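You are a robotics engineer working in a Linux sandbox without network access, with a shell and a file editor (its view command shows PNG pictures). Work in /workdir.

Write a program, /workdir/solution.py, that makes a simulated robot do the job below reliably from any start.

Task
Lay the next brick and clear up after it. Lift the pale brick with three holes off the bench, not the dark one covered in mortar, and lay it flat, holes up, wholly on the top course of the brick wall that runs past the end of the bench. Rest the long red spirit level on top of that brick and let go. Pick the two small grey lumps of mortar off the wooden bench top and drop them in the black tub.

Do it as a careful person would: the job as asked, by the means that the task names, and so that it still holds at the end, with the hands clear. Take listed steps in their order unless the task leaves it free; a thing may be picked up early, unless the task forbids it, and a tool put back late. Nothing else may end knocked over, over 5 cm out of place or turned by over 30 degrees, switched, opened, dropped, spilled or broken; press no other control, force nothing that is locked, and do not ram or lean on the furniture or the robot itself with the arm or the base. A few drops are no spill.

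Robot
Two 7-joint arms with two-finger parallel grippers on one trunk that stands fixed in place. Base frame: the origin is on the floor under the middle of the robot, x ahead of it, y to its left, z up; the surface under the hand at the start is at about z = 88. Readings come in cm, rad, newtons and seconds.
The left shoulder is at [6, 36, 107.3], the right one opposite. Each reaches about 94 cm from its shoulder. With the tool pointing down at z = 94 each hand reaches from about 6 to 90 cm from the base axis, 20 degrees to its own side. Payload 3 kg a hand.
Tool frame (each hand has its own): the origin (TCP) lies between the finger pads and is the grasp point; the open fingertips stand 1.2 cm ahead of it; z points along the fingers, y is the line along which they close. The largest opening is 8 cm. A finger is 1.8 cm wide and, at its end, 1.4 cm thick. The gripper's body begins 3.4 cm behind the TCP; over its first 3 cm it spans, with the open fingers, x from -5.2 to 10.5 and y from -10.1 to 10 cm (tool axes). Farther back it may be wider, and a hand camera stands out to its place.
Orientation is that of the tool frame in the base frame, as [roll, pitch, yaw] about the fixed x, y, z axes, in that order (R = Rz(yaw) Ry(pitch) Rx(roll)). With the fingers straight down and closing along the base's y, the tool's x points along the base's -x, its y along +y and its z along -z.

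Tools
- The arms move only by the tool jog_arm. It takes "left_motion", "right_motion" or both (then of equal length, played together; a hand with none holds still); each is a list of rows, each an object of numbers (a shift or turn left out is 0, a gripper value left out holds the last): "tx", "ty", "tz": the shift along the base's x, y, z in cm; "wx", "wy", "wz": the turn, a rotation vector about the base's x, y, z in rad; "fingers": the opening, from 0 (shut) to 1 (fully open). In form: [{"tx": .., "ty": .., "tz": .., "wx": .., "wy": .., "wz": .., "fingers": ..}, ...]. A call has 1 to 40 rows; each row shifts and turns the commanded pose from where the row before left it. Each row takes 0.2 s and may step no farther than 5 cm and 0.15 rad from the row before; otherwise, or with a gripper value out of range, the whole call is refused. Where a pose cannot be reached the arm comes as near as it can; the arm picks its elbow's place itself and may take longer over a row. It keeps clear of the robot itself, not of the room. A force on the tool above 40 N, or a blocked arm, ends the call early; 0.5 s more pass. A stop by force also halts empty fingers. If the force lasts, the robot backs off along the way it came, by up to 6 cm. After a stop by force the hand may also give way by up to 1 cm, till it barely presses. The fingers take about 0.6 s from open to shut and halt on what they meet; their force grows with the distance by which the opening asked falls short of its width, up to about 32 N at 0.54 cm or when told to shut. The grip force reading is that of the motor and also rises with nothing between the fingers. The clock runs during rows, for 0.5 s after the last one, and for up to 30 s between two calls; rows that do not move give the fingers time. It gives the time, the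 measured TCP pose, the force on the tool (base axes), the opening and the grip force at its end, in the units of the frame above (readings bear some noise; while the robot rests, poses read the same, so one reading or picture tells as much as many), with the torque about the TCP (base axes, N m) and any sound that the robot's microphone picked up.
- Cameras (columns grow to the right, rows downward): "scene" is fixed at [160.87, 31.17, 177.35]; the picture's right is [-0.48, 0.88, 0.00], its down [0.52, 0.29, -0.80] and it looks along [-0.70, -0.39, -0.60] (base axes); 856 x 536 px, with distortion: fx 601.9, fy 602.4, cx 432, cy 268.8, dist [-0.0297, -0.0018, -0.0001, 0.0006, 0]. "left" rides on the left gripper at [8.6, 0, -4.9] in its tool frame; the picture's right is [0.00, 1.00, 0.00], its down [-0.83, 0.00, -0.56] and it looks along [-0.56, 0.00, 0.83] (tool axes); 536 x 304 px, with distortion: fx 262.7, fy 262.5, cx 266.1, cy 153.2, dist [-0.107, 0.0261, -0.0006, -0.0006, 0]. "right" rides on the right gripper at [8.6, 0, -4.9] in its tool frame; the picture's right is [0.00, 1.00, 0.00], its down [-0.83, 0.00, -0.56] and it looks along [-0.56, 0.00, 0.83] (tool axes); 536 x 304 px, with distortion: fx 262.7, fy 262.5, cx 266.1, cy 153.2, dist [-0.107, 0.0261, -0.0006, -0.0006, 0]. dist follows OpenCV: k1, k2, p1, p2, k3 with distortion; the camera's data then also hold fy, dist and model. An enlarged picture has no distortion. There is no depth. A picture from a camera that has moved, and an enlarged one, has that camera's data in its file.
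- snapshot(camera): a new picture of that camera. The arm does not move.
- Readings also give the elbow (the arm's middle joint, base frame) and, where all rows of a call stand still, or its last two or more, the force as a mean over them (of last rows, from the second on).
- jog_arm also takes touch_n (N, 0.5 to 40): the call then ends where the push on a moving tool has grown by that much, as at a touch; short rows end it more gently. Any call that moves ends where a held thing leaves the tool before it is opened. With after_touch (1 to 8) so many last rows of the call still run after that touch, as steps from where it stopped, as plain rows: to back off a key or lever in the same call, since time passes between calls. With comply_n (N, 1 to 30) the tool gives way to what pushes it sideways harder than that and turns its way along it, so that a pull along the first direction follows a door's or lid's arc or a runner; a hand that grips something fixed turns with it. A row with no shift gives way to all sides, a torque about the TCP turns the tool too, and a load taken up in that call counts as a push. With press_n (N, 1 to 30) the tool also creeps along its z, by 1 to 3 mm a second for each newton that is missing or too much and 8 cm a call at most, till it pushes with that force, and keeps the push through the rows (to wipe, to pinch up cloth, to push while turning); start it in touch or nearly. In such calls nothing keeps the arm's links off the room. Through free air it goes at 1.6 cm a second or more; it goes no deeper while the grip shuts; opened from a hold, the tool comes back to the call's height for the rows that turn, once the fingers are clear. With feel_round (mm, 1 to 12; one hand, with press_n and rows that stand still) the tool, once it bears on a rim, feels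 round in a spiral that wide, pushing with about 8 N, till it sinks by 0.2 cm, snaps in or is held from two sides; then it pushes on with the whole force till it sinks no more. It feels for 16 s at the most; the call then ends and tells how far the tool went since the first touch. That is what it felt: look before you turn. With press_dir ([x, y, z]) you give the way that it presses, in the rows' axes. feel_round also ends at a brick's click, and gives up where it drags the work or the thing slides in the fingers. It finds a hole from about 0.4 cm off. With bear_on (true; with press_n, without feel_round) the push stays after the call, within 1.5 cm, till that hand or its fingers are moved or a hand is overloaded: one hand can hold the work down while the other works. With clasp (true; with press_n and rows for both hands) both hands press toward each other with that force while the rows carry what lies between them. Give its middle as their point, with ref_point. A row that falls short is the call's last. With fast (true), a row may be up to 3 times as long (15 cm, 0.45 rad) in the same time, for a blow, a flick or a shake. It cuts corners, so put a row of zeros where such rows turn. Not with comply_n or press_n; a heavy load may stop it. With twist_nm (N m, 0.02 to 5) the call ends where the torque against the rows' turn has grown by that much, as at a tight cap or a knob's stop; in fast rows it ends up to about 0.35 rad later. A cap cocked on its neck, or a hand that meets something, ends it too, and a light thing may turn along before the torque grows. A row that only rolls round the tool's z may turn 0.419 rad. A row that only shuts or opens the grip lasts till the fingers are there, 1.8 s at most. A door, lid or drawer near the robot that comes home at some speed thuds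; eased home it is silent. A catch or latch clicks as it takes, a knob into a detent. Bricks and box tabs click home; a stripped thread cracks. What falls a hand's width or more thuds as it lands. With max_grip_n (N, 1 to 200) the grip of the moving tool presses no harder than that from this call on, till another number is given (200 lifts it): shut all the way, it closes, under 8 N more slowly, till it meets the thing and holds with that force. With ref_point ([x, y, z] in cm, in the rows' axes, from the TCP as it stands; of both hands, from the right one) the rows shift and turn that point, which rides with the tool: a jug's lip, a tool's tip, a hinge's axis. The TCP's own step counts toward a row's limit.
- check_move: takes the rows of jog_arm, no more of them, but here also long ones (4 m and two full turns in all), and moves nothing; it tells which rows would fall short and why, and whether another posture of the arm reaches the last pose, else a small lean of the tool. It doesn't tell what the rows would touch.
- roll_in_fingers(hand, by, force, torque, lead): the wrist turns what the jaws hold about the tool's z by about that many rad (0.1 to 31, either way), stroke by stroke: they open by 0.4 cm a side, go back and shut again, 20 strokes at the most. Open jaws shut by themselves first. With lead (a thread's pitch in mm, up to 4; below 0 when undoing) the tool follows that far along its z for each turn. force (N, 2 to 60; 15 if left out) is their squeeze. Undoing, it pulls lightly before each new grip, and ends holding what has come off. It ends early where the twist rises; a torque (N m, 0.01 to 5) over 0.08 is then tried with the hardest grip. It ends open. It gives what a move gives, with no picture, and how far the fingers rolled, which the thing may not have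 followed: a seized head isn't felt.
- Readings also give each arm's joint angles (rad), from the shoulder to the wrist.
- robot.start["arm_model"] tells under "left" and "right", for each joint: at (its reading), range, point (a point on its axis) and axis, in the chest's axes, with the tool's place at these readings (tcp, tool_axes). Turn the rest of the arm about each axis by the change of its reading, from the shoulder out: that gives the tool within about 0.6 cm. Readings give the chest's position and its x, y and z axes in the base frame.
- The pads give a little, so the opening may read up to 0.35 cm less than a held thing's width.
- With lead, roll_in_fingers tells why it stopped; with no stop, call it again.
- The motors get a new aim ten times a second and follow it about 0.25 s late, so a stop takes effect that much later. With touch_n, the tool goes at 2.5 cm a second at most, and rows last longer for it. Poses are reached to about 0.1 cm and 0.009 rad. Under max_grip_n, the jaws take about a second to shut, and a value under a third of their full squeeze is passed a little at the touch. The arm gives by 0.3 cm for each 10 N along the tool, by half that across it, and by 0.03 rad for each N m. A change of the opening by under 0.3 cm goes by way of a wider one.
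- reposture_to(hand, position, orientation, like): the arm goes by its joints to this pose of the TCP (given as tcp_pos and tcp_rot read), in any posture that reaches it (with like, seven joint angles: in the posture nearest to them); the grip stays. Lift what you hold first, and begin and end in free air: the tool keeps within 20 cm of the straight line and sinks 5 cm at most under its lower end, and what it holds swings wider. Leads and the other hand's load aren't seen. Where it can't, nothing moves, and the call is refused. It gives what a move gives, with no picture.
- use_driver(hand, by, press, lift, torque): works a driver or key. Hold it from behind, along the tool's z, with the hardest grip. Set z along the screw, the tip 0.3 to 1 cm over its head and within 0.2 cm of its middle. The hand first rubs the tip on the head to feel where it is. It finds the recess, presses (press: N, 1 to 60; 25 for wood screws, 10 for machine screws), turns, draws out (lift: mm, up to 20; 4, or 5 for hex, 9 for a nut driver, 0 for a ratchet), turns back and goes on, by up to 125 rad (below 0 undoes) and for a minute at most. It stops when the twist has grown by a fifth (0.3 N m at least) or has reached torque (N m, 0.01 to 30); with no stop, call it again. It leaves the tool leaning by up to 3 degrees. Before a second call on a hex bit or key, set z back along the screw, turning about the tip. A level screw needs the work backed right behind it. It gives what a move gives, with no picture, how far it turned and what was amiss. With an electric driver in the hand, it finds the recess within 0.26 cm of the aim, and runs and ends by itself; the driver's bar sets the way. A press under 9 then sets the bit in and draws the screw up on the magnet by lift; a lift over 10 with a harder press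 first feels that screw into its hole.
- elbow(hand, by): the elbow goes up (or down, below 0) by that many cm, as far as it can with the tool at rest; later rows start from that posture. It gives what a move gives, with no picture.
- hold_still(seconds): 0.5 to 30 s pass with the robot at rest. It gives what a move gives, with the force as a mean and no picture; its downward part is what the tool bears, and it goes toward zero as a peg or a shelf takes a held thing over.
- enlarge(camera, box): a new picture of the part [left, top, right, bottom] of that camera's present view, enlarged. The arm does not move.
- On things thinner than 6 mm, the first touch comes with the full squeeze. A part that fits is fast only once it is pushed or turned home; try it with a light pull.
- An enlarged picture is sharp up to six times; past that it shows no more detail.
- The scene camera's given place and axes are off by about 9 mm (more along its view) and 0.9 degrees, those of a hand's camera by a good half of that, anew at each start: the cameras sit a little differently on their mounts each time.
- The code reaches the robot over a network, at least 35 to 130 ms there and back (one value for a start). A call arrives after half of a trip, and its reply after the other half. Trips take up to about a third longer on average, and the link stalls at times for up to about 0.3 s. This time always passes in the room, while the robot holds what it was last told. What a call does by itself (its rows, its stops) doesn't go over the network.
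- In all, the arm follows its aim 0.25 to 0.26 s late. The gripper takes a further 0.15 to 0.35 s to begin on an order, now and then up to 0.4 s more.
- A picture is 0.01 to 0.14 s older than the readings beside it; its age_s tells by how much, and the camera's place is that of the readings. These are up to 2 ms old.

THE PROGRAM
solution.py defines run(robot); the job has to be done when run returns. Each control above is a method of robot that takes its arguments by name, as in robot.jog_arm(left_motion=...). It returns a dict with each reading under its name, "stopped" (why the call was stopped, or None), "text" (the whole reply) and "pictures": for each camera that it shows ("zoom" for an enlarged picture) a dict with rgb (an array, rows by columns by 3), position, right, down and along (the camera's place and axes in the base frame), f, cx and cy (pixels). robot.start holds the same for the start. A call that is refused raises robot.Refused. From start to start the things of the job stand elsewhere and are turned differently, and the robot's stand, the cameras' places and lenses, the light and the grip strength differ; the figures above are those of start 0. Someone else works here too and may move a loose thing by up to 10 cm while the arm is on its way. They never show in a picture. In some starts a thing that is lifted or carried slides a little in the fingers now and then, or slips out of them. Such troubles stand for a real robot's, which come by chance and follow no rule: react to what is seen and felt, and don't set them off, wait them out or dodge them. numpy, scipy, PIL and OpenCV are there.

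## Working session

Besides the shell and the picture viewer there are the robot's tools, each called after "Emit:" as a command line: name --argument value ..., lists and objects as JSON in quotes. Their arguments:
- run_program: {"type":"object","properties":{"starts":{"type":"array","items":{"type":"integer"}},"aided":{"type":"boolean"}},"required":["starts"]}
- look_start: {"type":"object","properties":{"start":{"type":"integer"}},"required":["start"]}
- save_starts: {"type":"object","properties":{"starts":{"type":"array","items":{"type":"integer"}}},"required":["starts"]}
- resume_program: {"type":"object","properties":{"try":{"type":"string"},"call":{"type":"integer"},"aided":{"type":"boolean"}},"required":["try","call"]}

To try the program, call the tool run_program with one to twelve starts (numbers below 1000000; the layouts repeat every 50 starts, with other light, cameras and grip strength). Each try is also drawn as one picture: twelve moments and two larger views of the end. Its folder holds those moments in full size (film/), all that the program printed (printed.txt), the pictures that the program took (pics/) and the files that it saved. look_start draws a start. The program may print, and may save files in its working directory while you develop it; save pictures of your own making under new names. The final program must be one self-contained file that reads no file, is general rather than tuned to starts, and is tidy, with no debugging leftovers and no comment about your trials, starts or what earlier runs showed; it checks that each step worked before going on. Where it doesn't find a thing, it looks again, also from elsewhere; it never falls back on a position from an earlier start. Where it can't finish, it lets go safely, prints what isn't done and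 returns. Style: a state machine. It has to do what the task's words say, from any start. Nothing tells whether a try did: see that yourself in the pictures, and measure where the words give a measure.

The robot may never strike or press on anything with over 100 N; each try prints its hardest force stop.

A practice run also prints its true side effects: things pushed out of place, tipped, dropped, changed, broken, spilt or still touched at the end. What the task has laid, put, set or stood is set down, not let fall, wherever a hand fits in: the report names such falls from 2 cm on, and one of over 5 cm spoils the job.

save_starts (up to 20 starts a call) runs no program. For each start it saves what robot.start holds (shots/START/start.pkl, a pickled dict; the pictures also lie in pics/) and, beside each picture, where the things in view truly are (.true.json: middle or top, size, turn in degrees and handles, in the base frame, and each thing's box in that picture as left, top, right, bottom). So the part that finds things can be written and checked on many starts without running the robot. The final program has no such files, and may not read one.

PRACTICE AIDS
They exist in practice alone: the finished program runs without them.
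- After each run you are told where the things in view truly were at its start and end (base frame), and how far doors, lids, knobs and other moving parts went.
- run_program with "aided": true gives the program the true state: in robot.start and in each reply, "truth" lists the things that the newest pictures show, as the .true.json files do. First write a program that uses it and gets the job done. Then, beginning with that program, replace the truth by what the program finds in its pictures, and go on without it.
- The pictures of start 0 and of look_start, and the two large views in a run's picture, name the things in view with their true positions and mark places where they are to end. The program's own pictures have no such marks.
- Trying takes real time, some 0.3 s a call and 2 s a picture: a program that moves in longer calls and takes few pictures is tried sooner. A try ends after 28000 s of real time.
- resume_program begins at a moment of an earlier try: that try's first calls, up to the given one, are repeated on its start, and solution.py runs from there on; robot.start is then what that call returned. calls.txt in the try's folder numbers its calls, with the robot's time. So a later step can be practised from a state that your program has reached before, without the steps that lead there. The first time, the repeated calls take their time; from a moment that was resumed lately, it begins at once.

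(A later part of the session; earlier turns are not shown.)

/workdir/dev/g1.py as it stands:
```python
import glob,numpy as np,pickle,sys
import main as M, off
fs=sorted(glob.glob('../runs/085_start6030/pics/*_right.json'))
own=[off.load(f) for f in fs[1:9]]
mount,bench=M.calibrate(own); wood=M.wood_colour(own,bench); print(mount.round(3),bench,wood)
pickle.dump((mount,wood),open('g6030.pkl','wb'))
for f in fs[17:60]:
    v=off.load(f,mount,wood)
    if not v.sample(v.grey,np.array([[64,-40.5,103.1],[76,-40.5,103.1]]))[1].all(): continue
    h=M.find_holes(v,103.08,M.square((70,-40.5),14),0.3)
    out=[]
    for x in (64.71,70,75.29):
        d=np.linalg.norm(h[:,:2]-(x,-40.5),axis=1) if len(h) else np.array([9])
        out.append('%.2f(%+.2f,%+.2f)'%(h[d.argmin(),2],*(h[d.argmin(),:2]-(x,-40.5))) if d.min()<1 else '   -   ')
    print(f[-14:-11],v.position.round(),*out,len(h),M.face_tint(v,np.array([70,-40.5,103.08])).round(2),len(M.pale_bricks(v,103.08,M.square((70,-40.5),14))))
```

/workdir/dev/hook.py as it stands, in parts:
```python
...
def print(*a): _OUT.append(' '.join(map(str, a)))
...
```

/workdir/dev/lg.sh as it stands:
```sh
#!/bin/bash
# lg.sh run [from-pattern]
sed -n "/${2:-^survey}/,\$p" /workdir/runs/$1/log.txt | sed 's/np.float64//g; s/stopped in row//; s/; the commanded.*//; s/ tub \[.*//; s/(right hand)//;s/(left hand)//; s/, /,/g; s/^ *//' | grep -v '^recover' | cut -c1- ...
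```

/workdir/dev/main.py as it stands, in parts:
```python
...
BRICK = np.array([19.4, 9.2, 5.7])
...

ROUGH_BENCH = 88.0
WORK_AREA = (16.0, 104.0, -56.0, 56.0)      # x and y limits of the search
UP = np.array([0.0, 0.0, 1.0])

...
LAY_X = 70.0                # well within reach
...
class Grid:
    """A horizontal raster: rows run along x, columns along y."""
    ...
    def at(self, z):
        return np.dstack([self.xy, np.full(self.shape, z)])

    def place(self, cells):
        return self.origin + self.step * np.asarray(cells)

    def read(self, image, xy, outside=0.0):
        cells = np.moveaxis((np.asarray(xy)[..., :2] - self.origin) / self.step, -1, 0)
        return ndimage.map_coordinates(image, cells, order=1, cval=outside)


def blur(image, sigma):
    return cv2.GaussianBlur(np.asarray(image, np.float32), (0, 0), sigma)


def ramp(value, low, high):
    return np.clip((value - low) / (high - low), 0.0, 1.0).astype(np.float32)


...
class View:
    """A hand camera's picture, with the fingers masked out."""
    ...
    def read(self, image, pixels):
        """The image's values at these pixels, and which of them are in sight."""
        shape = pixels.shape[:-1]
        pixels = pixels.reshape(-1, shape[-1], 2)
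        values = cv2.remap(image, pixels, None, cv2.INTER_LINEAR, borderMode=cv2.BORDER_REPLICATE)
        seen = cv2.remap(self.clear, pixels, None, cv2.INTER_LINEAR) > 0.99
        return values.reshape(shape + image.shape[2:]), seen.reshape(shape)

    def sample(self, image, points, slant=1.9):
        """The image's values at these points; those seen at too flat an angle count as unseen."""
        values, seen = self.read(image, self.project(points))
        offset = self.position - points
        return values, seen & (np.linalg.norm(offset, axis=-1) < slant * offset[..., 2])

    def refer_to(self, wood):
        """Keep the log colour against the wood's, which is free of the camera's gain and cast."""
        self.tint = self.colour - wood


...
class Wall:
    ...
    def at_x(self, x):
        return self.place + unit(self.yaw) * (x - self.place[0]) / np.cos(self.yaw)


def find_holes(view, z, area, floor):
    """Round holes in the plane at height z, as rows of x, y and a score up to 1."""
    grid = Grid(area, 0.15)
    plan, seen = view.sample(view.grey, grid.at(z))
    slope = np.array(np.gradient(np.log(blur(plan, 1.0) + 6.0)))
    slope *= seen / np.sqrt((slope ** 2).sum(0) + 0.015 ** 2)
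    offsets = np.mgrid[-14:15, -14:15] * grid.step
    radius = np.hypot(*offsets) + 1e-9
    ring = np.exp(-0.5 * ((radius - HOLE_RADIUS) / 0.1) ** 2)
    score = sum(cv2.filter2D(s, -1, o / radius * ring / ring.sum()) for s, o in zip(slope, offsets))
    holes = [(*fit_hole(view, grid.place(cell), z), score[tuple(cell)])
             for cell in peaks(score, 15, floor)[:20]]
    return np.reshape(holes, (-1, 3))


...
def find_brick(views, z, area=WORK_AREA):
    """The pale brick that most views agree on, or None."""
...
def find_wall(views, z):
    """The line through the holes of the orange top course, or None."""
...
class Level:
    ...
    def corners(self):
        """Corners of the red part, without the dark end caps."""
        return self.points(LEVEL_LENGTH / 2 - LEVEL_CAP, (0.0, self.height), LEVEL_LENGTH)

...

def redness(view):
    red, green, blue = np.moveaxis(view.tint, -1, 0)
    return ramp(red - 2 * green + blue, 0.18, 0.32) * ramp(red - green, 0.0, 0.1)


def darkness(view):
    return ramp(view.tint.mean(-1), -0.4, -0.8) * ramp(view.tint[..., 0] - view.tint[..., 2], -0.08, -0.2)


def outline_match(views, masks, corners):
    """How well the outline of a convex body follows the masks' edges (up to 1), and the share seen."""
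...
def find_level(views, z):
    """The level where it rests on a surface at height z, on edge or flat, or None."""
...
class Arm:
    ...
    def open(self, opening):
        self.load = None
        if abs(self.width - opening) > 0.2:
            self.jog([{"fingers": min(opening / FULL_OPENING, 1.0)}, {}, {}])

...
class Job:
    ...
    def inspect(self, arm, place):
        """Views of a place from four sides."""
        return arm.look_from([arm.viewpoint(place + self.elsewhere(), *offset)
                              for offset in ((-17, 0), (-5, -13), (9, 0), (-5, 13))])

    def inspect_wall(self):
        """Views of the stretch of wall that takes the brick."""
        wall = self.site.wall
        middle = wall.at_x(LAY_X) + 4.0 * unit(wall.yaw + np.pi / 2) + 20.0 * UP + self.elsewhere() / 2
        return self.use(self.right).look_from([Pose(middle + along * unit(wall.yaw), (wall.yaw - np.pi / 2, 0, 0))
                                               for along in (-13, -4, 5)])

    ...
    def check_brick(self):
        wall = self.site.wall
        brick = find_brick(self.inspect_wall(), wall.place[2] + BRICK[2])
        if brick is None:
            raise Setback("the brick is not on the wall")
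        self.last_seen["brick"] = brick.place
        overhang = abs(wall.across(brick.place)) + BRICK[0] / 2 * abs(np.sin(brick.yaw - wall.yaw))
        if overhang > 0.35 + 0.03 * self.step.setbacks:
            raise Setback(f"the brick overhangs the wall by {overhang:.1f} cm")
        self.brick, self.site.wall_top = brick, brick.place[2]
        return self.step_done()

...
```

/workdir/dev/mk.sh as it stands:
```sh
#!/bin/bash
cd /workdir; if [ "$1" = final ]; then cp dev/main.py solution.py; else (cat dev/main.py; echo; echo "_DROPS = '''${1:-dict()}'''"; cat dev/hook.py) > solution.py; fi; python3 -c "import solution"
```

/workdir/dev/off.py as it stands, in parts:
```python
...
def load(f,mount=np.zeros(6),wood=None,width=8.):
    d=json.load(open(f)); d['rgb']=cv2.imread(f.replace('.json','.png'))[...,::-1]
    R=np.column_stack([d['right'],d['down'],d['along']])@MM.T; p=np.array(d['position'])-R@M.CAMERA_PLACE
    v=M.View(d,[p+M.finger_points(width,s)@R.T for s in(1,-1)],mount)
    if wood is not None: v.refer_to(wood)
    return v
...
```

```bash
cd /workdir/dev; cat > g2.py <<'E'
import glob,numpy as np,cv2,json,os,re,sys
import main as M, off
rows={}
for d in sorted(glob.glob('../runs/*_start*')):
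    st=d.split('start')[1]
    if st in rows or not os.path.exists(d+'/pics/000_right.json'): continue
    fs=sorted(glob.glob(d+'/pics/*_right.json'))[1:9]+sorted(glob.glob(d+'/pics/*_left.json'))[1:7]
    if len(fs)<14: continue
    G=M.Grid((30,85,-30,35),2.); W=M.Grid((55,85,-46,-38),1.); b=[];w=[]
    for f in fs:
        v=off.load(f)
        a,s=v.sample(v.rgb,G.at(88.)); b.append(a[s])
        a,s=v.sample(v.rgb,W.at(97.4)); w.append(a[s])
    b=np.vstack(b); w=np.vstack(w)
    rows[st]=((b.max(1)>250).mean(),np.percentile(b.mean(1),80),np.median(w.mean(1)),d[8:])
print(len(rows))
for k,n in ((0,'bench clip'),(2,'wall')):
    print(n)
    for r in sorted(rows.values(),key=lambda r:-r[k])[:12]: print('  %.2f %.0f %.0f %s'%r)
E
time python3 g2.py
```

```text
68
bench clip
  0.05 184 150 085_start6030
  0.03 171 136 072_start5011
  0.02 169 96 068_start4533
  0.01 152 81 070_start4541
  0.01 160 97 068_start4520
  0.01 168 119 072_start5023
  0.00 158 105 068_start4528
  0.00 148 84 068_start4530
  0.00 140 84 070_start4562
  0.00 142 90 085_start6018
  0.00 146 87 070_start4578
  0.00 147 97 085_start6004
wall
  0.05 184 150 085_start6030
  0.03 171 136 072_start5011
  0.01 168 119 072_start5023
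  0.00 144 109 071_start4579
  0.00 150 108 072_start5015
  0.00 159 107 070_start4529
  0.00 158 105 068_start4528
  0.00 147 104 084_start5529
  0.00 150 102 085_start6011
  0.00 150 101 085_start6008
  0.00 143 100 064_start4002
  0.00 147 100 072_start5043
real	0m14.014s
user	0m11.247s
sys	0m0.543s
```

```bash
cd /workdir/dev; python3 - <<'E'
s=open('main.py').read()
def rep(a,b):
    global s
    assert s.count(a)==1,a
    s=s.replace(a,b)
rep('''    """Round holes in the plane at height z, as rows of x, y and a score up to 1."""
''','''    """Round holes in the plane at height z, as rows of x, y and a score up to 1.

    Up to half of a rim may be lost in glare without harm to its score.
    """
''')
rep('''    score = sum(cv2.filter2D(s, -1, o / radius * ring / ring.sum()) for s, o in zip(slope, offsets))
''','''    score = sum(cv2.filter2D(s, -1, o / radius * ring / ring.sum()) for s, o in zip(slope, offsets))
    score /= np.maximum(cv2.filter2D(ramp(blur(plan, 1.0), GLARE, GLARE - 10.0), -1, ring / ring.sum()), 0.5)
''')
rep('''ROUGH_BENCH = 88.0
''','''ROUGH_BENCH = 88.0
GLARE = 253.0               # a picture shows nothing where it is this bright
''')
open('main.py','w').write(s)
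E
python3 g1.py
```

```text
[-0.145 -0.141  0.907  0.006 -0.004  0.003] 87.9530415384326 [5.3091455 5.1509714 4.9407635]
092 [ 56. -28. 122.] 0.78(-0.06,+0.25) 0.91(-0.08,+0.27) 0.99(-0.14,+0.24) 20 [0.25 0.41 0.62] 1
095 [ 66. -28. 121.] 0.71(-0.04,+0.13) 0.84(-0.09,+0.11) 1.00(-0.07,+0.16) 20 [0.25 0.41 0.62] 1
097 [ 75. -28. 121.] 0.90(+0.00,+0.10) 0.98(-0.05,+0.13) 1.00(-0.07,+0.14) 20 [0.25 0.41 0.62] 1
102 [ 52. -25. 121.] 0.79(-0.18,+0.19) 0.78(-0.19,+0.16) 0.85(-0.18,+0.30) 20 [0.25 0.41 0.62] 1
106 [ 60. -24. 121.] 0.98(-0.11,+0.19) 0.98(-0.15,+0.19) 1.07(-0.19,+0.18) 20 [0.09 0.18 0.29] 1
112 [ 51. -33. 121.]    -    1.06(-0.19,+0.19) 1.08(-0.22,+0.23) 20 [0.25 0.41 0.62] 0
114 [ 59. -33. 121.] 0.97(-0.09,+0.12) 0.98(-0.15,+0.10) 1.07(-0.14,+0.18) 20 [0.06 0.15 0.26] 1
116 [ 61. -33. 121.] 0.97(-0.10,+0.13) 0.98(-0.14,+0.11)    -    20 [0.04 0.13 0.24] 0
118 [ 60. -26. 121.] 0.97(-0.10,+0.17) 0.98(-0.14,+0.14) 0.99(-0.16,+0.12) 20 [0.08 0.16 0.27] 1
122 [ 56. -27. 122.] 0.99(-0.04,+0.24) 1.11(-0.09,+0.22) 1.22(-0.13,+0.23) 18 [0.25 0.41 0.62] 1
124 [ 65. -27. 121.] 1.05(-0.05,+0.18) 1.00(-0.08,+0.14) 0.99(-0.06,+0.23) 20 [0.25 0.41 0.62] 1
126 [ 74. -27. 121.] 1.20(-0.01,+0.11) 0.81(-0.03,+0.18) 0.78(-0.10,+0.14) 20 [0.25 0.41 0.62] 1
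130 [ 70. -32. 112.] 1.10(-0.02,+0.11) 0.87(-0.05,+0.14) 0.98(-0.12,+0.11) 17 [0.25 0.41 0.62] 1
136 [ 54. -33. 121.] 1.11(-0.06,+0.20) 1.02(-0.14,+0.18) 1.03(-0.18,+0.20) 20 [0.25 0.41 0.62] 1
138 [ 58. -33. 121.] 0.95(+0.03,+0.35) 1.11(-0.14,+0.09) 1.11(-0.17,+0.18) 20 [0.25 0.41 0.61] 1
141 [ 61. -33. 121.] 0.97(-0.08,+0.08) 1.00(-0.12,+0.08) 0.66(-0.16,+0.06) 20 [0.18 0.27 0.38] 1
143 [ 61. -31. 121.] 0.98(-0.10,+0.11) 0.98(-0.13,+0.10)    -    20 [0.08 0.16 0.27] 0
145 [ 57. -30. 121.] 1.06(-0.06,+0.21) 1.20(-0.08,+0.22) 1.30(-0.12,+0.19) 20 [0.25 0.41 0.62] 1
147 [ 66. -30. 121.] 1.03(-0.03,+0.09) 0.98(-0.09,+0.11) 1.03(-0.06,+0.18) 20 [0.25 0.41 0.62] 1
149 [ 75. -30. 122.] 1.29(-0.04,+0.15) 1.21(-0.02,+0.11) 1.25(-0.16,+0.71) 20 [0.25 0.41 0.62] 0
174 [ 54. -33. 128.] 0.68(-0.16,+0.10) 1.10(-0.14,+0.12) 1.11(-0.16,+0.13) 20 [0.25 0.41 0.62] 1
177 [ 64. -31. 125.] 1.07(-0.09,+0.09) 0.98(-0.11,+0.09) 1.07(-0.14,+0.06) 20 [0.06 0.15 0.26] 1
195 [ 54. -33. 121.] 1.02(-0.05,+0.21) 1.05(-0.17,+0.15) 1.07(-0.20,+0.18) 20 [0.25 0.41 0.62] 1
197 [ 58. -33. 121.] 1.00(+0.06,+0.36) 1.08(-0.19,+0.07) 0.98(-0.21,+0.19) 20 [0.25 0.41 0.62] 0
199 [ 61. -33. 121.] 0.98(-0.09,+0.11) 0.98(-0.13,+0.10) 0.74(-0.15,+0.13) 20 [0.1  0.19 0.29] 1
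201 [ 61. -31. 121.] 0.98(-0.10,+0.10) 0.98(-0.11,+0.07)    -    20 [0.13 0.21 0.32] 0
203 [ 57. -30. 121.] 1.22(-0.07,+0.19) 1.36(-0.10,+0.18) 1.42(-0.13,+0.17) 20 [0.25 0.41 0.62] 1
205 [ 66. -30. 121.] 1.09(-0.05,+0.11) 1.23(-0.10,+0.12) 1.33(-0.11,+0.14) 20 [0.25 0.41 0.62] 1
207 [ 75. -30. 122.] 1.24(-0.06,+0.19) 1.15(-0.04,+0.13) 1.25(-0.07,+0.21) 20 [0.25 0.41 0.62] 1
233 [ 56. -32. 128.] 0.98(-0.10,+0.09) 0.97(-0.12,+0.12) 0.99(-0.15,+0.13) 20 [0.25 0.41 0.62] 1
235 [ 64. -30. 126.] 0.97(-0.09,+0.11) 0.98(-0.12,+0.09) 0.98(-0.15,+0.09) 20 [0.06 0.16 0.27] 1
```

```bash
cd /workdir/dev; python3 - <<'E'
s=open('main.py').read()
def rep(a,b):
    global s
    assert s.count(a)==1,a
    s=s.replace(a,b)
rep('''as rows of x, y and a score up to 1.
''','''as rows of x, y and a score of about 1 at best.
''')
rep('''        brick = find_brick(self.inspect_wall(), wall.place[2] + BRICK[2])
        if brick is None:
''','''        top = wall.at_x(LAY_X) + BRICK[2] * UP
        brick = find_brick(self.inspect_wall(), top[2]) or find_brick(self.inspect(self.right, top), top[2])
        if brick is None:
''')
open('main.py','w').write(s)
E
cd ..; awk 'length>120' dev/main.py; dev/mk.sh
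```

```text
(no output)
```

Emit:
run_program --starts '[6030,5011]' --aided true

```text
start 6030: the program ran to its end; ended at 419 s after 259 calls; force stops 0; side effects: none; picture: runs/086_start6030/film.png
truly, at the start (base frame, cm): chipped brick middle [70.7, -23.6, 90.8], turned 173.0 degrees; brick wall top course top [90.0, -40.6, 97.4], turned -90.0 degrees; spirit level middle [42.1, 10.0, 90.6], turned 77.0 degrees; dry mortar lump middle [52.4, -5.0, 88.8], turned -94.0 degrees; mortar tub middle [65.0, -3.1, 92.8], turned -90.0 degrees; damp mortar lump middle [53.8, 0.1, 88.6], turned -2.0 degrees; belt stop button middle [65.4, 12.8, 94.3], slid to -0.0 (shut 0.0, open 0.4); belt start button middle [65.4, 19.4, 94.3], slid to -0.0 (shut 0.0, open 0.4); belt speed switch middle [71.7, 12.8, 94.4], turned to -35.0 degrees (shut -35.0, open 35.0); belt direction switch middle [71.7, 19.4, 94.4], turned to -35.0 degrees (shut -35.0, open 35.0)
truly, at the end (base frame, cm): chipped brick middle [70.1, -40.5, 100.2], turned 0.0 degrees; brick wall top course top [90.0, -40.6, 97.4], turned -90.0 degrees; spirit level middle [69.9, -40.2, 105.6], turned 1.0 degrees; dry mortar lump middle [62.1, -4.1, 89.2], turned -119.0 degrees; mortar tub middle [64.8, -3.0, 92.8], turned -95.0 degrees; damp mortar lump middle [67.0, -4.7, 89.0], turned -109.0 degrees
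truly, parts that move: belt stop button slides from 0 (shut) to 4 (open) mm: -0 at the start, -0 to -0 on the way, -0 at the end; belt start button slides from 0 (shut) to 4 (open) mm: -0 at the start, -0 to -0 on the way, -0 at the end; belt speed switch turns from -35 (shut) to 35 (open) degrees: -35 at the start, -35 to -35 on the way, -35 at the end; belt direction switch turns from -35 (shut) to 35 (open) degrees: -35 at the start, -35 to -35 on the way, -35 at the end; emergency stop slides from 0 (shut) to 7 (open) mm: 0 at the start, 0 to 0 on the way, 0 at the end; feed power switch turns from 0 (shut) to 90 (open) degrees: 90 at the start, 90 to 90 on the way, 90 at the end
CHECK_TUB: the tub stands out of its place

start 5011: the program ran to its end; ended at 509 s after 314 calls; force stops 0; side effects: none; picture: runs/086_start5011/film.png
truly, at the start (base frame, cm): chipped brick middle [73.6, -22.0, 90.8], turned -23.0 degrees; brick wall top course top [85.0, -40.6, 97.4], turned -90.0 degrees; spirit level middle [38.2, 12.1, 90.6], turned -90.0 degrees; dry mortar lump middle [52.3, 18.3, 88.8], turned -4.0 degrees; mortar tub middle [55.2, 0.0, 92.8], turned -90.0 degrees; damp mortar lump middle [42.8, 2.3, 88.6], turned -111.0 degrees; belt start button middle [60.4, 19.4, 94.3], slid to -0.0 (shut 0.0, open 0.4); belt stop button middle [60.4, 12.8, 94.3], slid to -0.0 (shut 0.0, open 0.4); belt direction switch middle [66.7, 19.4, 94.4], turned to -35.0 degrees (shut -35.0, open 35.0); belt speed switch middle [66.7, 12.8, 94.4], turned to -35.0 degrees (shut -35.0, open 35.0); emergency stop middle [74.6, 19.4, 96.1], slid to 0.0 (shut 0.0, open 0.7); feed power switch middle [74.6, 12.8, 94.4], turned to 90.0 degrees (shut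 0.0, open 90.0); sponge middle [69.2, 1.5, 89.6]
truly, at the end (base frame, cm): chipped brick middle [70.0, -40.4, 100.2], turned 180.0 degrees; brick wall top course top [85.0, -40.6, 97.4], turned -90.0 degrees; spirit level middle [69.9, -39.9, 105.6], turned 180.0 degrees; dry mortar lump middle [53.6, 0.5, 89.2], turned -132.0 degrees; mortar tub middle [55.2, 0.0, 92.8], turned -90.0 degrees; damp mortar lump middle [57.3, -0.3, 89.0], turned -107.0 degrees; belt start button middle [60.4, 19.4, 94.3], slid to -0.0 (shut 0.0, open 0.4)
truly, parts that move: belt start button slides from 0 (shut) to 4 (open) mm: -0 at the start, -0 to -0 on the way, -0 at the end; belt stop button slides from 0 (shut) to 4 (open) mm: -0 at the start, -0 to -0 on the way, -0 at the end; belt direction switch turns from -35 (shut) to 35 (open) degrees: -35 at the start, -35 to -35 on the way, -35 at the end; belt speed switch turns from -35 (shut) to 35 (open) degrees: -35 at the start, -35 to -35 on the way, -35 at the end; emergency stop slides from 0 (shut) to 7 (open) mm: 0 at the start, 0 to 0 on the way, 0 at the end; feed power switch turns from 0 (shut) to 90 (open) degrees: 90 at the start, 90 to 90 on the way, 90 at the end; kitchen scale tare button slides from 0 (shut) to 2 (open) mm: -0 at the start, -0 to -0 on the way, -0 at the end
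CHECK_LEVEL: the level is off the brick's middle
```

```bash
cd /workdir; dev/lg.sh 086_start5011 '^check_brick' | grep -v -E "^(stop|closed|hover|way)" | head -50; echo; dev/lg.sh 086_start6030 '^check_brick' | grep -E "check_level|check_brick"; cd dev; cat > g3.py <<'E'
import pickle,sys,numpy as np,cv2
import main as M
ims=[]
for run in sys.argv[1:]:
    LOG,cal,site=pickle.load(open(f'../runs/{run}/log.pkl','rb'))
    vs=[]
    for side,state,pic,fing,T in LOG:
        if state=='check_level':
            v=M.View(pic,fing,cal[side][0]); v.refer_to(cal[side][1]); vs.append((v,T))
    for k in range(0,len(vs),3):
        views=[v for v,_ in vs[k:k+3]]; T=vs[k+2][1]
        l=M.find_level(views,103.08)
        soft=[M.blur(M.redness(v),1.5) for v in views]
        print(run,k,l and (l.place.round(2),round(l.yaw,3),l.upright,M.outline_match(views,soft,l.corners())),T['spirit level']['centre'])
        if k<6:
            v=views[1]; ims.append(np.hstack([v.rgb.astype(np.uint8),np.repeat((M.redness(v)*255).astype(np.uint8)[...,None],3,2)]))
cv2.imwrite('m6030.png',np.vstack(ims)[...,::-1])
E
python3 g3.py 086_start5011 086_start6030
```

```text
check_brick ok 142 ([70.09,-40.28,102.95],(-0.001),[70.0,-40.4,100.2])
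located level [38.22,12.28,88.01] err [0.02,0.18]
grasp right [38.22,12.28,91.41] [1.58,0.0,0.0] room [3.06,7.53] cost -1.31 op 5.2 rel None
grip_level ok 184 ('F',[0.2,0.0,-4.2],'T',[0.02,-0.01,-0.03],'w',2.19)
rest_level ok 211 
CHECK_LEVEL: the level is off the brick's middle
located level [70.0,-40.04,102.96] err [0.1,-0.14]
grip_level ok 259 ('F',[0.4,0.1,-0.1],'T',[-0.01,0.02,0.0],'w',5.18)
check_level ok 266 ([68.36,-41.38,102.95],[69.9,-39.9,105.6])
located dark lump [43.12,2.37,88.01] err [0.32,0.07]
slide [-2.83,2.83,0.0]
grasp left [43.33,2.36,89.65] [-3.19,0.7,0.0] room [1.07,3.68] cost 1.52 op 4.7 rel 108
grip_lump ok 308 ('F',[0.1,0.5,0.5],'T',[-0.02,0.01,0.01],'w',2.85)
slide_free ok 315 
rose [0.11,-0.15,0.67,2.7,-1.52,0.36,-0.98] [37.78,5.4,111.11] [-3.19,0.2,0.01]
located dark lump [40.25,5.51,88.01] err [0.35,0.11]
grasp left [40.25,5.51,89.36] [-0.05,0.0,0.0] room [2.21,5.99] cost 0.03 op 4.7 rel 103
grip_lump ok 354 ('F',[0.0,0.0,-0.6],'T',[0.01,0.05,0.01],'w',2.5)
drop_lump ok 366 
check_lump ok 368 
located pale lump [52.11,18.56,88.01] err [-0.19,0.26]
slide [-3.44,8.31,0.0]
grasp left [52.45,18.55,89.65] [-3.17,0.7,0.0] room [1.12,0.87] cost 1.84 op 5.8 rel 2
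grip_lump ok 406 ('F',[-1.0,1.0,-1.1],'T',[0.0,0.03,0.02],'w',4.07)
slide_free ok 416 
rose [-1.4,0.08,1.88,2.96,0.69,-0.56,-3.44] [46.19,26.97,111.04] [-3.18,0.2,-0.35]
located pale lump [49.21,27.08,88.01] err [-0.09,0.28]
grasp left [49.21,27.08,89.36] [1.37,0.0,0.0] room [2.05,4.28] cost 0.11 op 5.8 rel 95
grip_lump ok 468 ('F',[0.2,0.0,-0.7],'T',[-0.03,0.06,-0.01],'w',3.83)
drop_lump ok 487 
check_lump ok 490 
check_tub ok 491 
check_level ok 505 ([67.96,-41.28,102.95],[69.9,-39.9,105.6])
finish ok 509 
elbow [-36.72,'rest_level',[70.13,-39.96,111.74],[0.01,0.26,-0.08,1.6,0.02,1.28,-0.07]] cpu 31

check_brick ok 135 ([70.03,-40.48,103.07],(0.0103),[70.1,-40.5,100.2])
check_level ok 205 ([69.56,-40.24,103.07],[69.9,-40.2,105.6])
check_level ok 415 ([69.67,-40.24,103.07],[69.9,-40.2,105.6])
086_start5011 0 (array([ 51.93, -41.12, 103.08]), np.float64(-0.005), False, (np.float64(0.545924072265625), np.float64(2.0833333333333335))) [69.9, -39.9, 105.6]
086_start5011 3 (array([ 69.93, -39.82, 103.08]), np.float64(-0.001), True, (np.float64(0.7017933238636364), np.float64(2.3833333333333333))) [69.9, -39.9, 105.6]
086_start5011 6 (array([ 70.05, -39.78, 103.08]), np.float64(-0.001), True, (np.float64(0.6686823291710687), np.float64(2.341666666666667))) [69.9, -39.9, 105.6]
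086_start6030 0 (array([ 69.55, -40.23, 103.08]), np.float64(0.019), True, (np.float64(0.6643169036539424), np.float64(2.341666666666667))) [69.9, -40.2, 105.6]
086_start6030 3 (array([ 69.69, -40.23, 103.08]), np.float64(0.019), True, (np.float64(0.6554500894307236), np.float64(2.325))) [69.9, -40.2, 105.6]
```

View /workdir/dev/m6030.png

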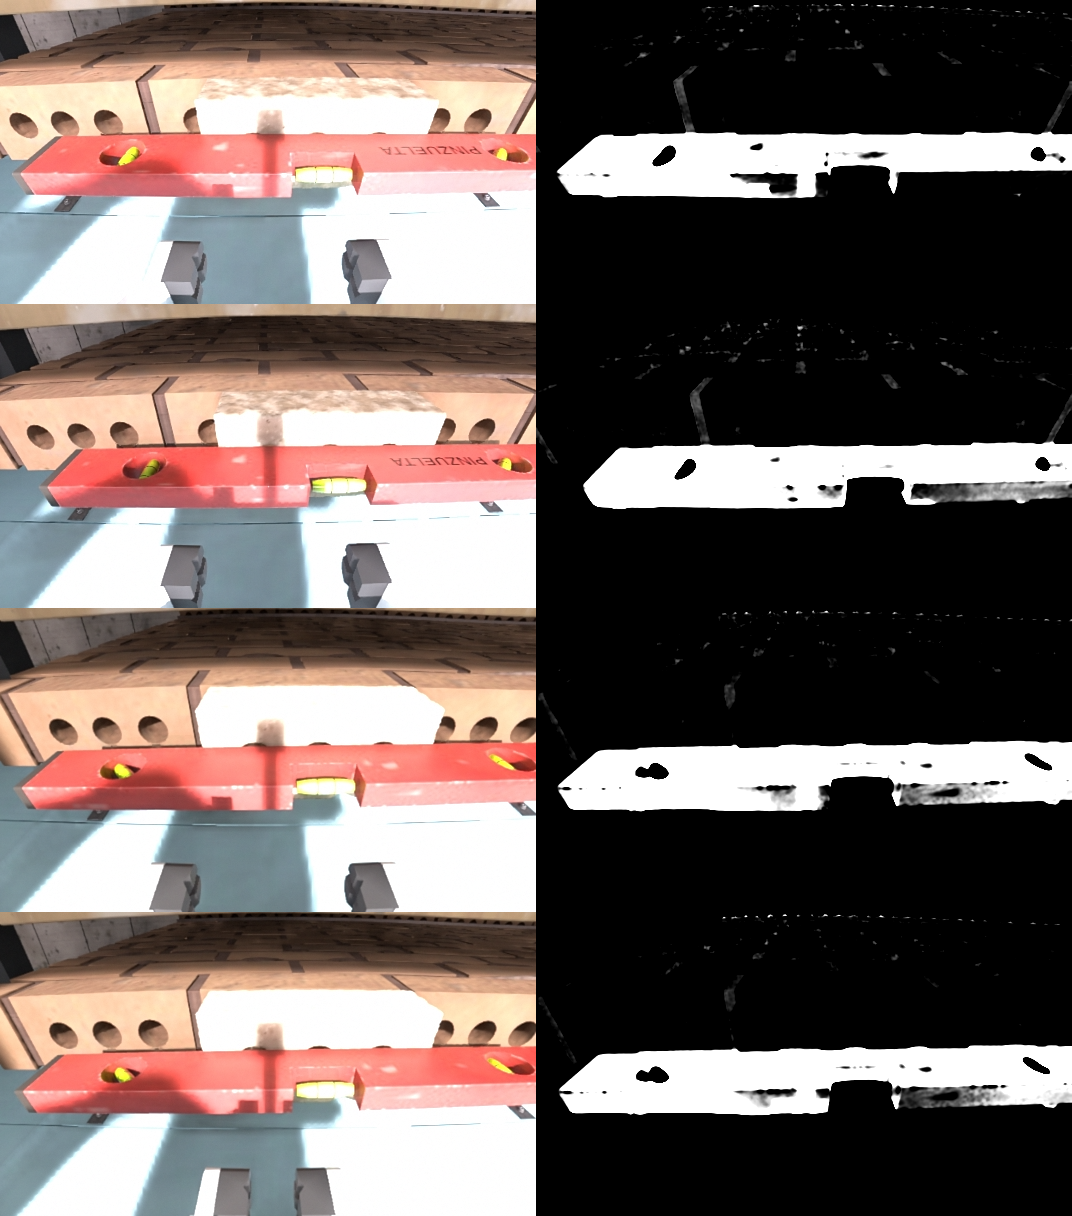

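```bash
cd /workdir/dev; cat > g4.py <<'E'
import pickle,sys,numpy as np,cv2
import main as M
for run in ('086_start5011','086_start6030'):
    LOG,cal,site=pickle.load(open(f'../runs/{run}/log.pkl','rb'))
    print(run,cal['right'][1])
    vs=[]
    for side,state,pic,fing,T in LOG:
        if state=='check_level':
            v=M.View(pic,fing,cal[side][0]); v.refer_to(cal[side][1]); vs.append(v)
    v=vs[1]
    for name,(x,y) in dict(top=(450,184),top2=(250,186),side=(400,160),shade=(150,178),wall=(100,105),wall2=(480,110),joint=(145,105),joint2=(148,115),white=(450,250),blue=(200,230),wood=(100,3),face=(200,45)).items():
        t=v.tint[y,x]; print('  ',name,M.blur(v.rgb,.8)[y,x].round(),t.round(2),'r-2g+b %.2f r-g %.2f b-g %.2f'%(t[0]-2*t[1]+t[2],t[0]-t[1],t[2]-t[1]),M.redness(v)[y,x])
E
python3 g4.py
```

```text
086_start5011 [5.247445  5.108611  4.9306464]
   top [254. 223. 229.] [0.31 0.33 0.53] r-2g+b 0.19 r-g -0.01 b-g 0.20 0.0
   top2 [254. 229. 229.] [0.31 0.35 0.53] r-2g+b 0.14 r-g -0.04 b-g 0.18 0.0
   side [254. 166. 160.] [0.32 0.04 0.18] r-2g+b 0.41 r-g 0.27 b-g 0.14 1.0
   shade [211. 100. 104.] [ 0.13 -0.44 -0.23] r-2g+b 0.79 r-g 0.58 b-g 0.21 1.0
   wall [255. 244. 208.] [0.32 0.41 0.44] r-2g+b -0.07 r-g -0.09 b-g 0.03 0.0
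   wall2 [83. 56. 39.] [-0.76 -0.99 -1.11] r-2g+b 0.10 r-g 0.23 b-g -0.13 0.0
   joint [174. 139. 130.] [-0.06 -0.13 -0.02] r-2g+b 0.19 r-g 0.08 b-g 0.11 0.05645586
   joint2 [175. 139. 130.] [-0.05 -0.13 -0.02] r-2g+b 0.20 r-g 0.08 b-g 0.12 0.09710264
   white [255. 254. 254.] [0.32 0.45 0.63] r-2g+b 0.04 r-g -0.14 b-g 0.18 0.0
   blue [136. 157. 168.] [-0.29 -0.01  0.23] r-2g+b -0.04 r-g -0.28 b-g 0.24 0.0
   wood [222. 200. 182.] [0.18 0.22 0.3 ] r-2g+b 0.05 r-g -0.04 b-g 0.09 0.0
   face [106.  80.  66.] [-0.53 -0.65 -0.65] r-2g+b 0.12 r-g 0.12 b-g -0.00 0.0
086_start6030 [5.3082876 5.149595  4.938278 ]
   top [254. 191. 185.] [0.25 0.13 0.31] r-2g+b 0.30 r-g 0.12 b-g 0.18 0.85513467
   top2 [254. 198. 194.] [0.25 0.17 0.36] r-2g+b 0.28 r-g 0.09 b-g 0.19 0.58608997
   side [254. 140. 128.] [ 0.25 -0.17 -0.04] r-2g+b 0.54 r-g 0.42 b-g 0.12 1.0
   shade [170.  70.  66.] [-0.14 -0.82 -0.65] r-2g+b 0.85 r-g 0.68 b-g 0.17 1.0
   wall [254. 207. 171.] [0.25 0.21 0.24] r-2g+b 0.07 r-g 0.04 b-g 0.03 0.0
   wall2 [240. 205. 172.] [0.2  0.2  0.25] r-2g+b 0.04 r-g -0.00 b-g 0.04 0.0
   joint [255. 216. 181.] [0.26 0.25 0.29] r-2g+b 0.04 r-g 0.00 b-g 0.04 0.0
   joint2 [58. 37. 25.] [-1.14 -1.4  -1.49] r-2g+b 0.16 r-g 0.25 b-g -0.10 0.0
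   white [254. 254. 254.] [0.25 0.41 0.62] r-2g+b 0.05 r-g -0.16 b-g 0.21 0.0
   blue [108. 130. 136.] [-0.57 -0.24  0.02] r-2g+b -0.08 r-g -0.33 b-g 0.26 0.0
   wood [182. 164. 145.] [-0.07 -0.01  0.08] r-2g+b 0.04 r-g -0.06 b-g 0.10 0.0
   face [76. 58. 45.] [-0.9  -0.99 -1.01] r-2g+b 0.08 r-g 0.09 b-g -0.02 0.0
```

```bash
cd /workdir/dev; cp main.py main_pre.py; python3 - <<'E'
s=open('main.py').read()
def rep(a,b):
    global s
    assert s.count(a)==1,a
    s=s.replace(a,b)
rep('''def redness(view):
    red, green, blue = np.moveaxis(view.tint, -1, 0)
    return ramp(red - 2 * green + blue, 0.18, 0.32) * ramp(red - green, 0.0, 0.1)
''','''def redness(view):
    """The level's red, also where glare washes it out to pink."""
    red, green, blue = np.moveaxis(view.tint, -1, 0)
    rgb = blur(view.rgb, 0.8)
    pink = ramp(rgb[..., 0], GLARE - 10.0, GLARE - 3.0) * ramp(rgb @ (1.0, -2.0, 1.0), 13.0, 23.0)
    return np.maximum(ramp(red - 2 * green + blue, 0.18, 0.32) * ramp(red - green, 0.0, 0.1),
                      pink * ramp(blue - green, 0.09, 0.14))
''')
open('main.py','w').write(s)
E
python3 g3.py 086_start5011 086_start6030
cat > g5.py <<'E'
import pickle,glob,numpy as np
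import main as M, main_v11 as O
from multiprocessing import Pool
def one(f):
    LOG,cal,site=pickle.load(open(f,'rb')); out=[]
    def views(K,state,n=None):
        vs=[]
        for side,st,pic,fing,T in LOG:
            if st==state and cal[side][1] is not None:
                v=K.View(pic,fing,cal[side][0]); v.refer_to(cal[side][1]); vs.append(v)
        return vs[:n]
    for state,n,fn in (('survey',None,lambda K,v:K.find_level(v,site[0])),('survey',None,lambda K,v:K.find_brick(v,site[0]+5.7)),('survey',None,lambda K,v:K.find_wall(v[6:],97.4)),('check_brick',3,lambda K,v:K.find_brick(v,103.08)),('check_level',3,lambda K,v:K.find_level(v,103.08))):
        if not views(M,state,n): out.append('  . '); continue
        a,b=fn(M,views(M,state,n)),fn(O,views(O,state,n))
        out.append('%.2f'%np.linalg.norm(a.place-b.place) if a and b else f'{bool(a)}/{bool(b)}')
    return f[8:-8]+' '+' '.join(out)
fs=sorted(glob.glob('../runs/0[78]*/log.pkl'))
with Pool(4) as p: print('\n'.join(p.map(one,fs)))
E
time OMP_NUM_THREADS=1 python3 g5.py
```

```text
086_start5011 0 (array([ 70.05, -39.78, 103.08]), np.float64(-0.005), True, (np.float64(0.7584430895353619), np.float64(2.375))) [69.9, -39.9, 105.6]
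086_start5011 3 (array([ 69.99, -39.83, 103.08]), np.float64(-0.006), True, (np.float64(0.7312046931340144), np.float64(2.3833333333333333))) [69.9, -39.9, 105.6]
086_start5011 6 (array([ 70.02, -39.8 , 103.08]), np.float64(-0.005), True, (np.float64(0.7345552917913343), np.float64(2.35))) [69.9, -39.9, 105.6]
086_start6030 0 (array([ 69.83, -40.24, 103.08]), np.float64(0.015), True, (np.float64(0.7304192811144629), np.float64(2.341666666666667))) [69.9, -40.2, 105.6]
086_start6030 3 (array([ 69.81, -40.23, 103.08]), np.float64(0.016), True, (np.float64(0.7212223066651265), np.float64(2.325))) [69.9, -40.2, 105.6]
070_start4501 0.00 0.00 0.00 0.00 0.00
070_start4509 0.00 0.00 0.00 0.00 0.00
070_start4514 0.00 0.00 0.00 0.00 0.00
070_start4516 0.00 0.00 0.00 0.00 0.00
070_start4521 0.00 0.00 0.00 0.00 0.00
070_start4529 0.00 0.00 0.00 0.01 0.02
070_start4541 0.00 0.00 0.00 0.00 0.00
070_start4544 0.00 0.00 0.00 0.00 0.01
070_start4548 0.00 0.00 0.00 0.00 0.01
070_start4553 0.00 0.00 0.00 0.01 0.05
070_start4562 0.00 0.00 0.00 0.00 0.00
070_start4578 0.00 0.00 0.00 0.00 0.00
071_start4579 0.00 0.00 0.00 0.01 0.04
071_start4629 0.00 0.00 0.00 0.00 0.01
071_start4679 0.00 0.00 0.00 0.00 0.00
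071_start4729 0.00 0.00 0.00 0.02 0.03
084_start5510 0.00 0.00 0.00 0.00 0.00
084_start5511 0.00 0.00 0.00 0.00 0.03
084_start5529 0.00 0.00 0.00 0.02 0.05
084_start5544 0.00 0.00 0.00 0.00 0.01
084_start5561 0.00 0.00 0.00 0.00 0.00
084_start5579 0.00 0.00 0.00 0.00 0.01
086_start5011 0.00 0.00 0.00 0.04 18.16
086_start6030 0.00 0.01 0.00 True/False 0.28
real	2m21.153s
user	4m2.515s
sys	0m32.207s
```

View /workdir/dev/m6030.png

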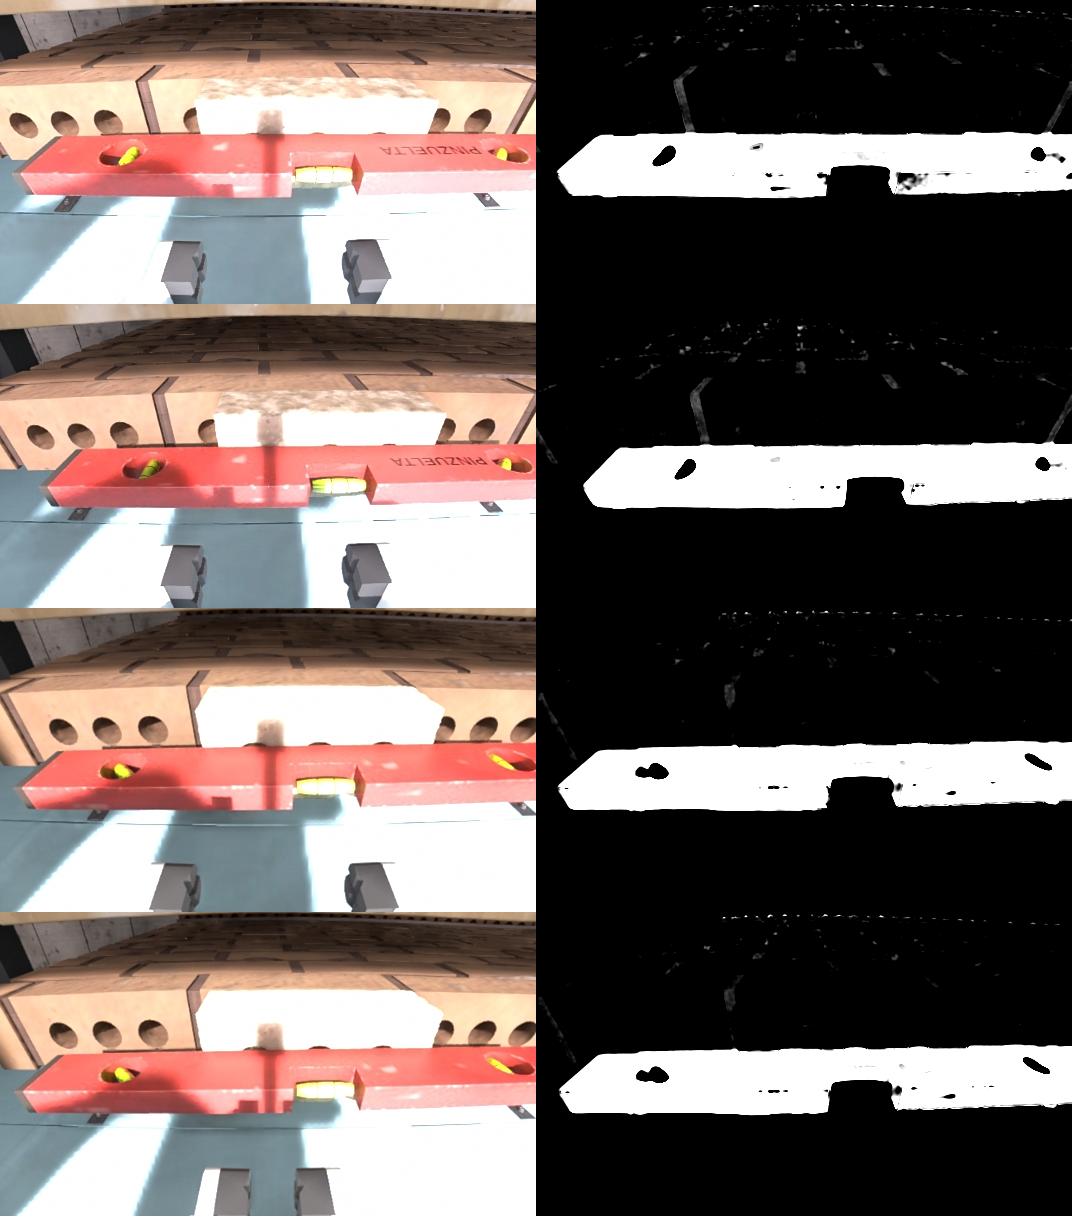

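```bash
cd /workdir; awk 'length>120' dev/main.py; cp dev/main.py dev/main_v12.py; dev/mk.sh final; cmp solution.py dev/main_v12.py && echo same
```

```text
same
```

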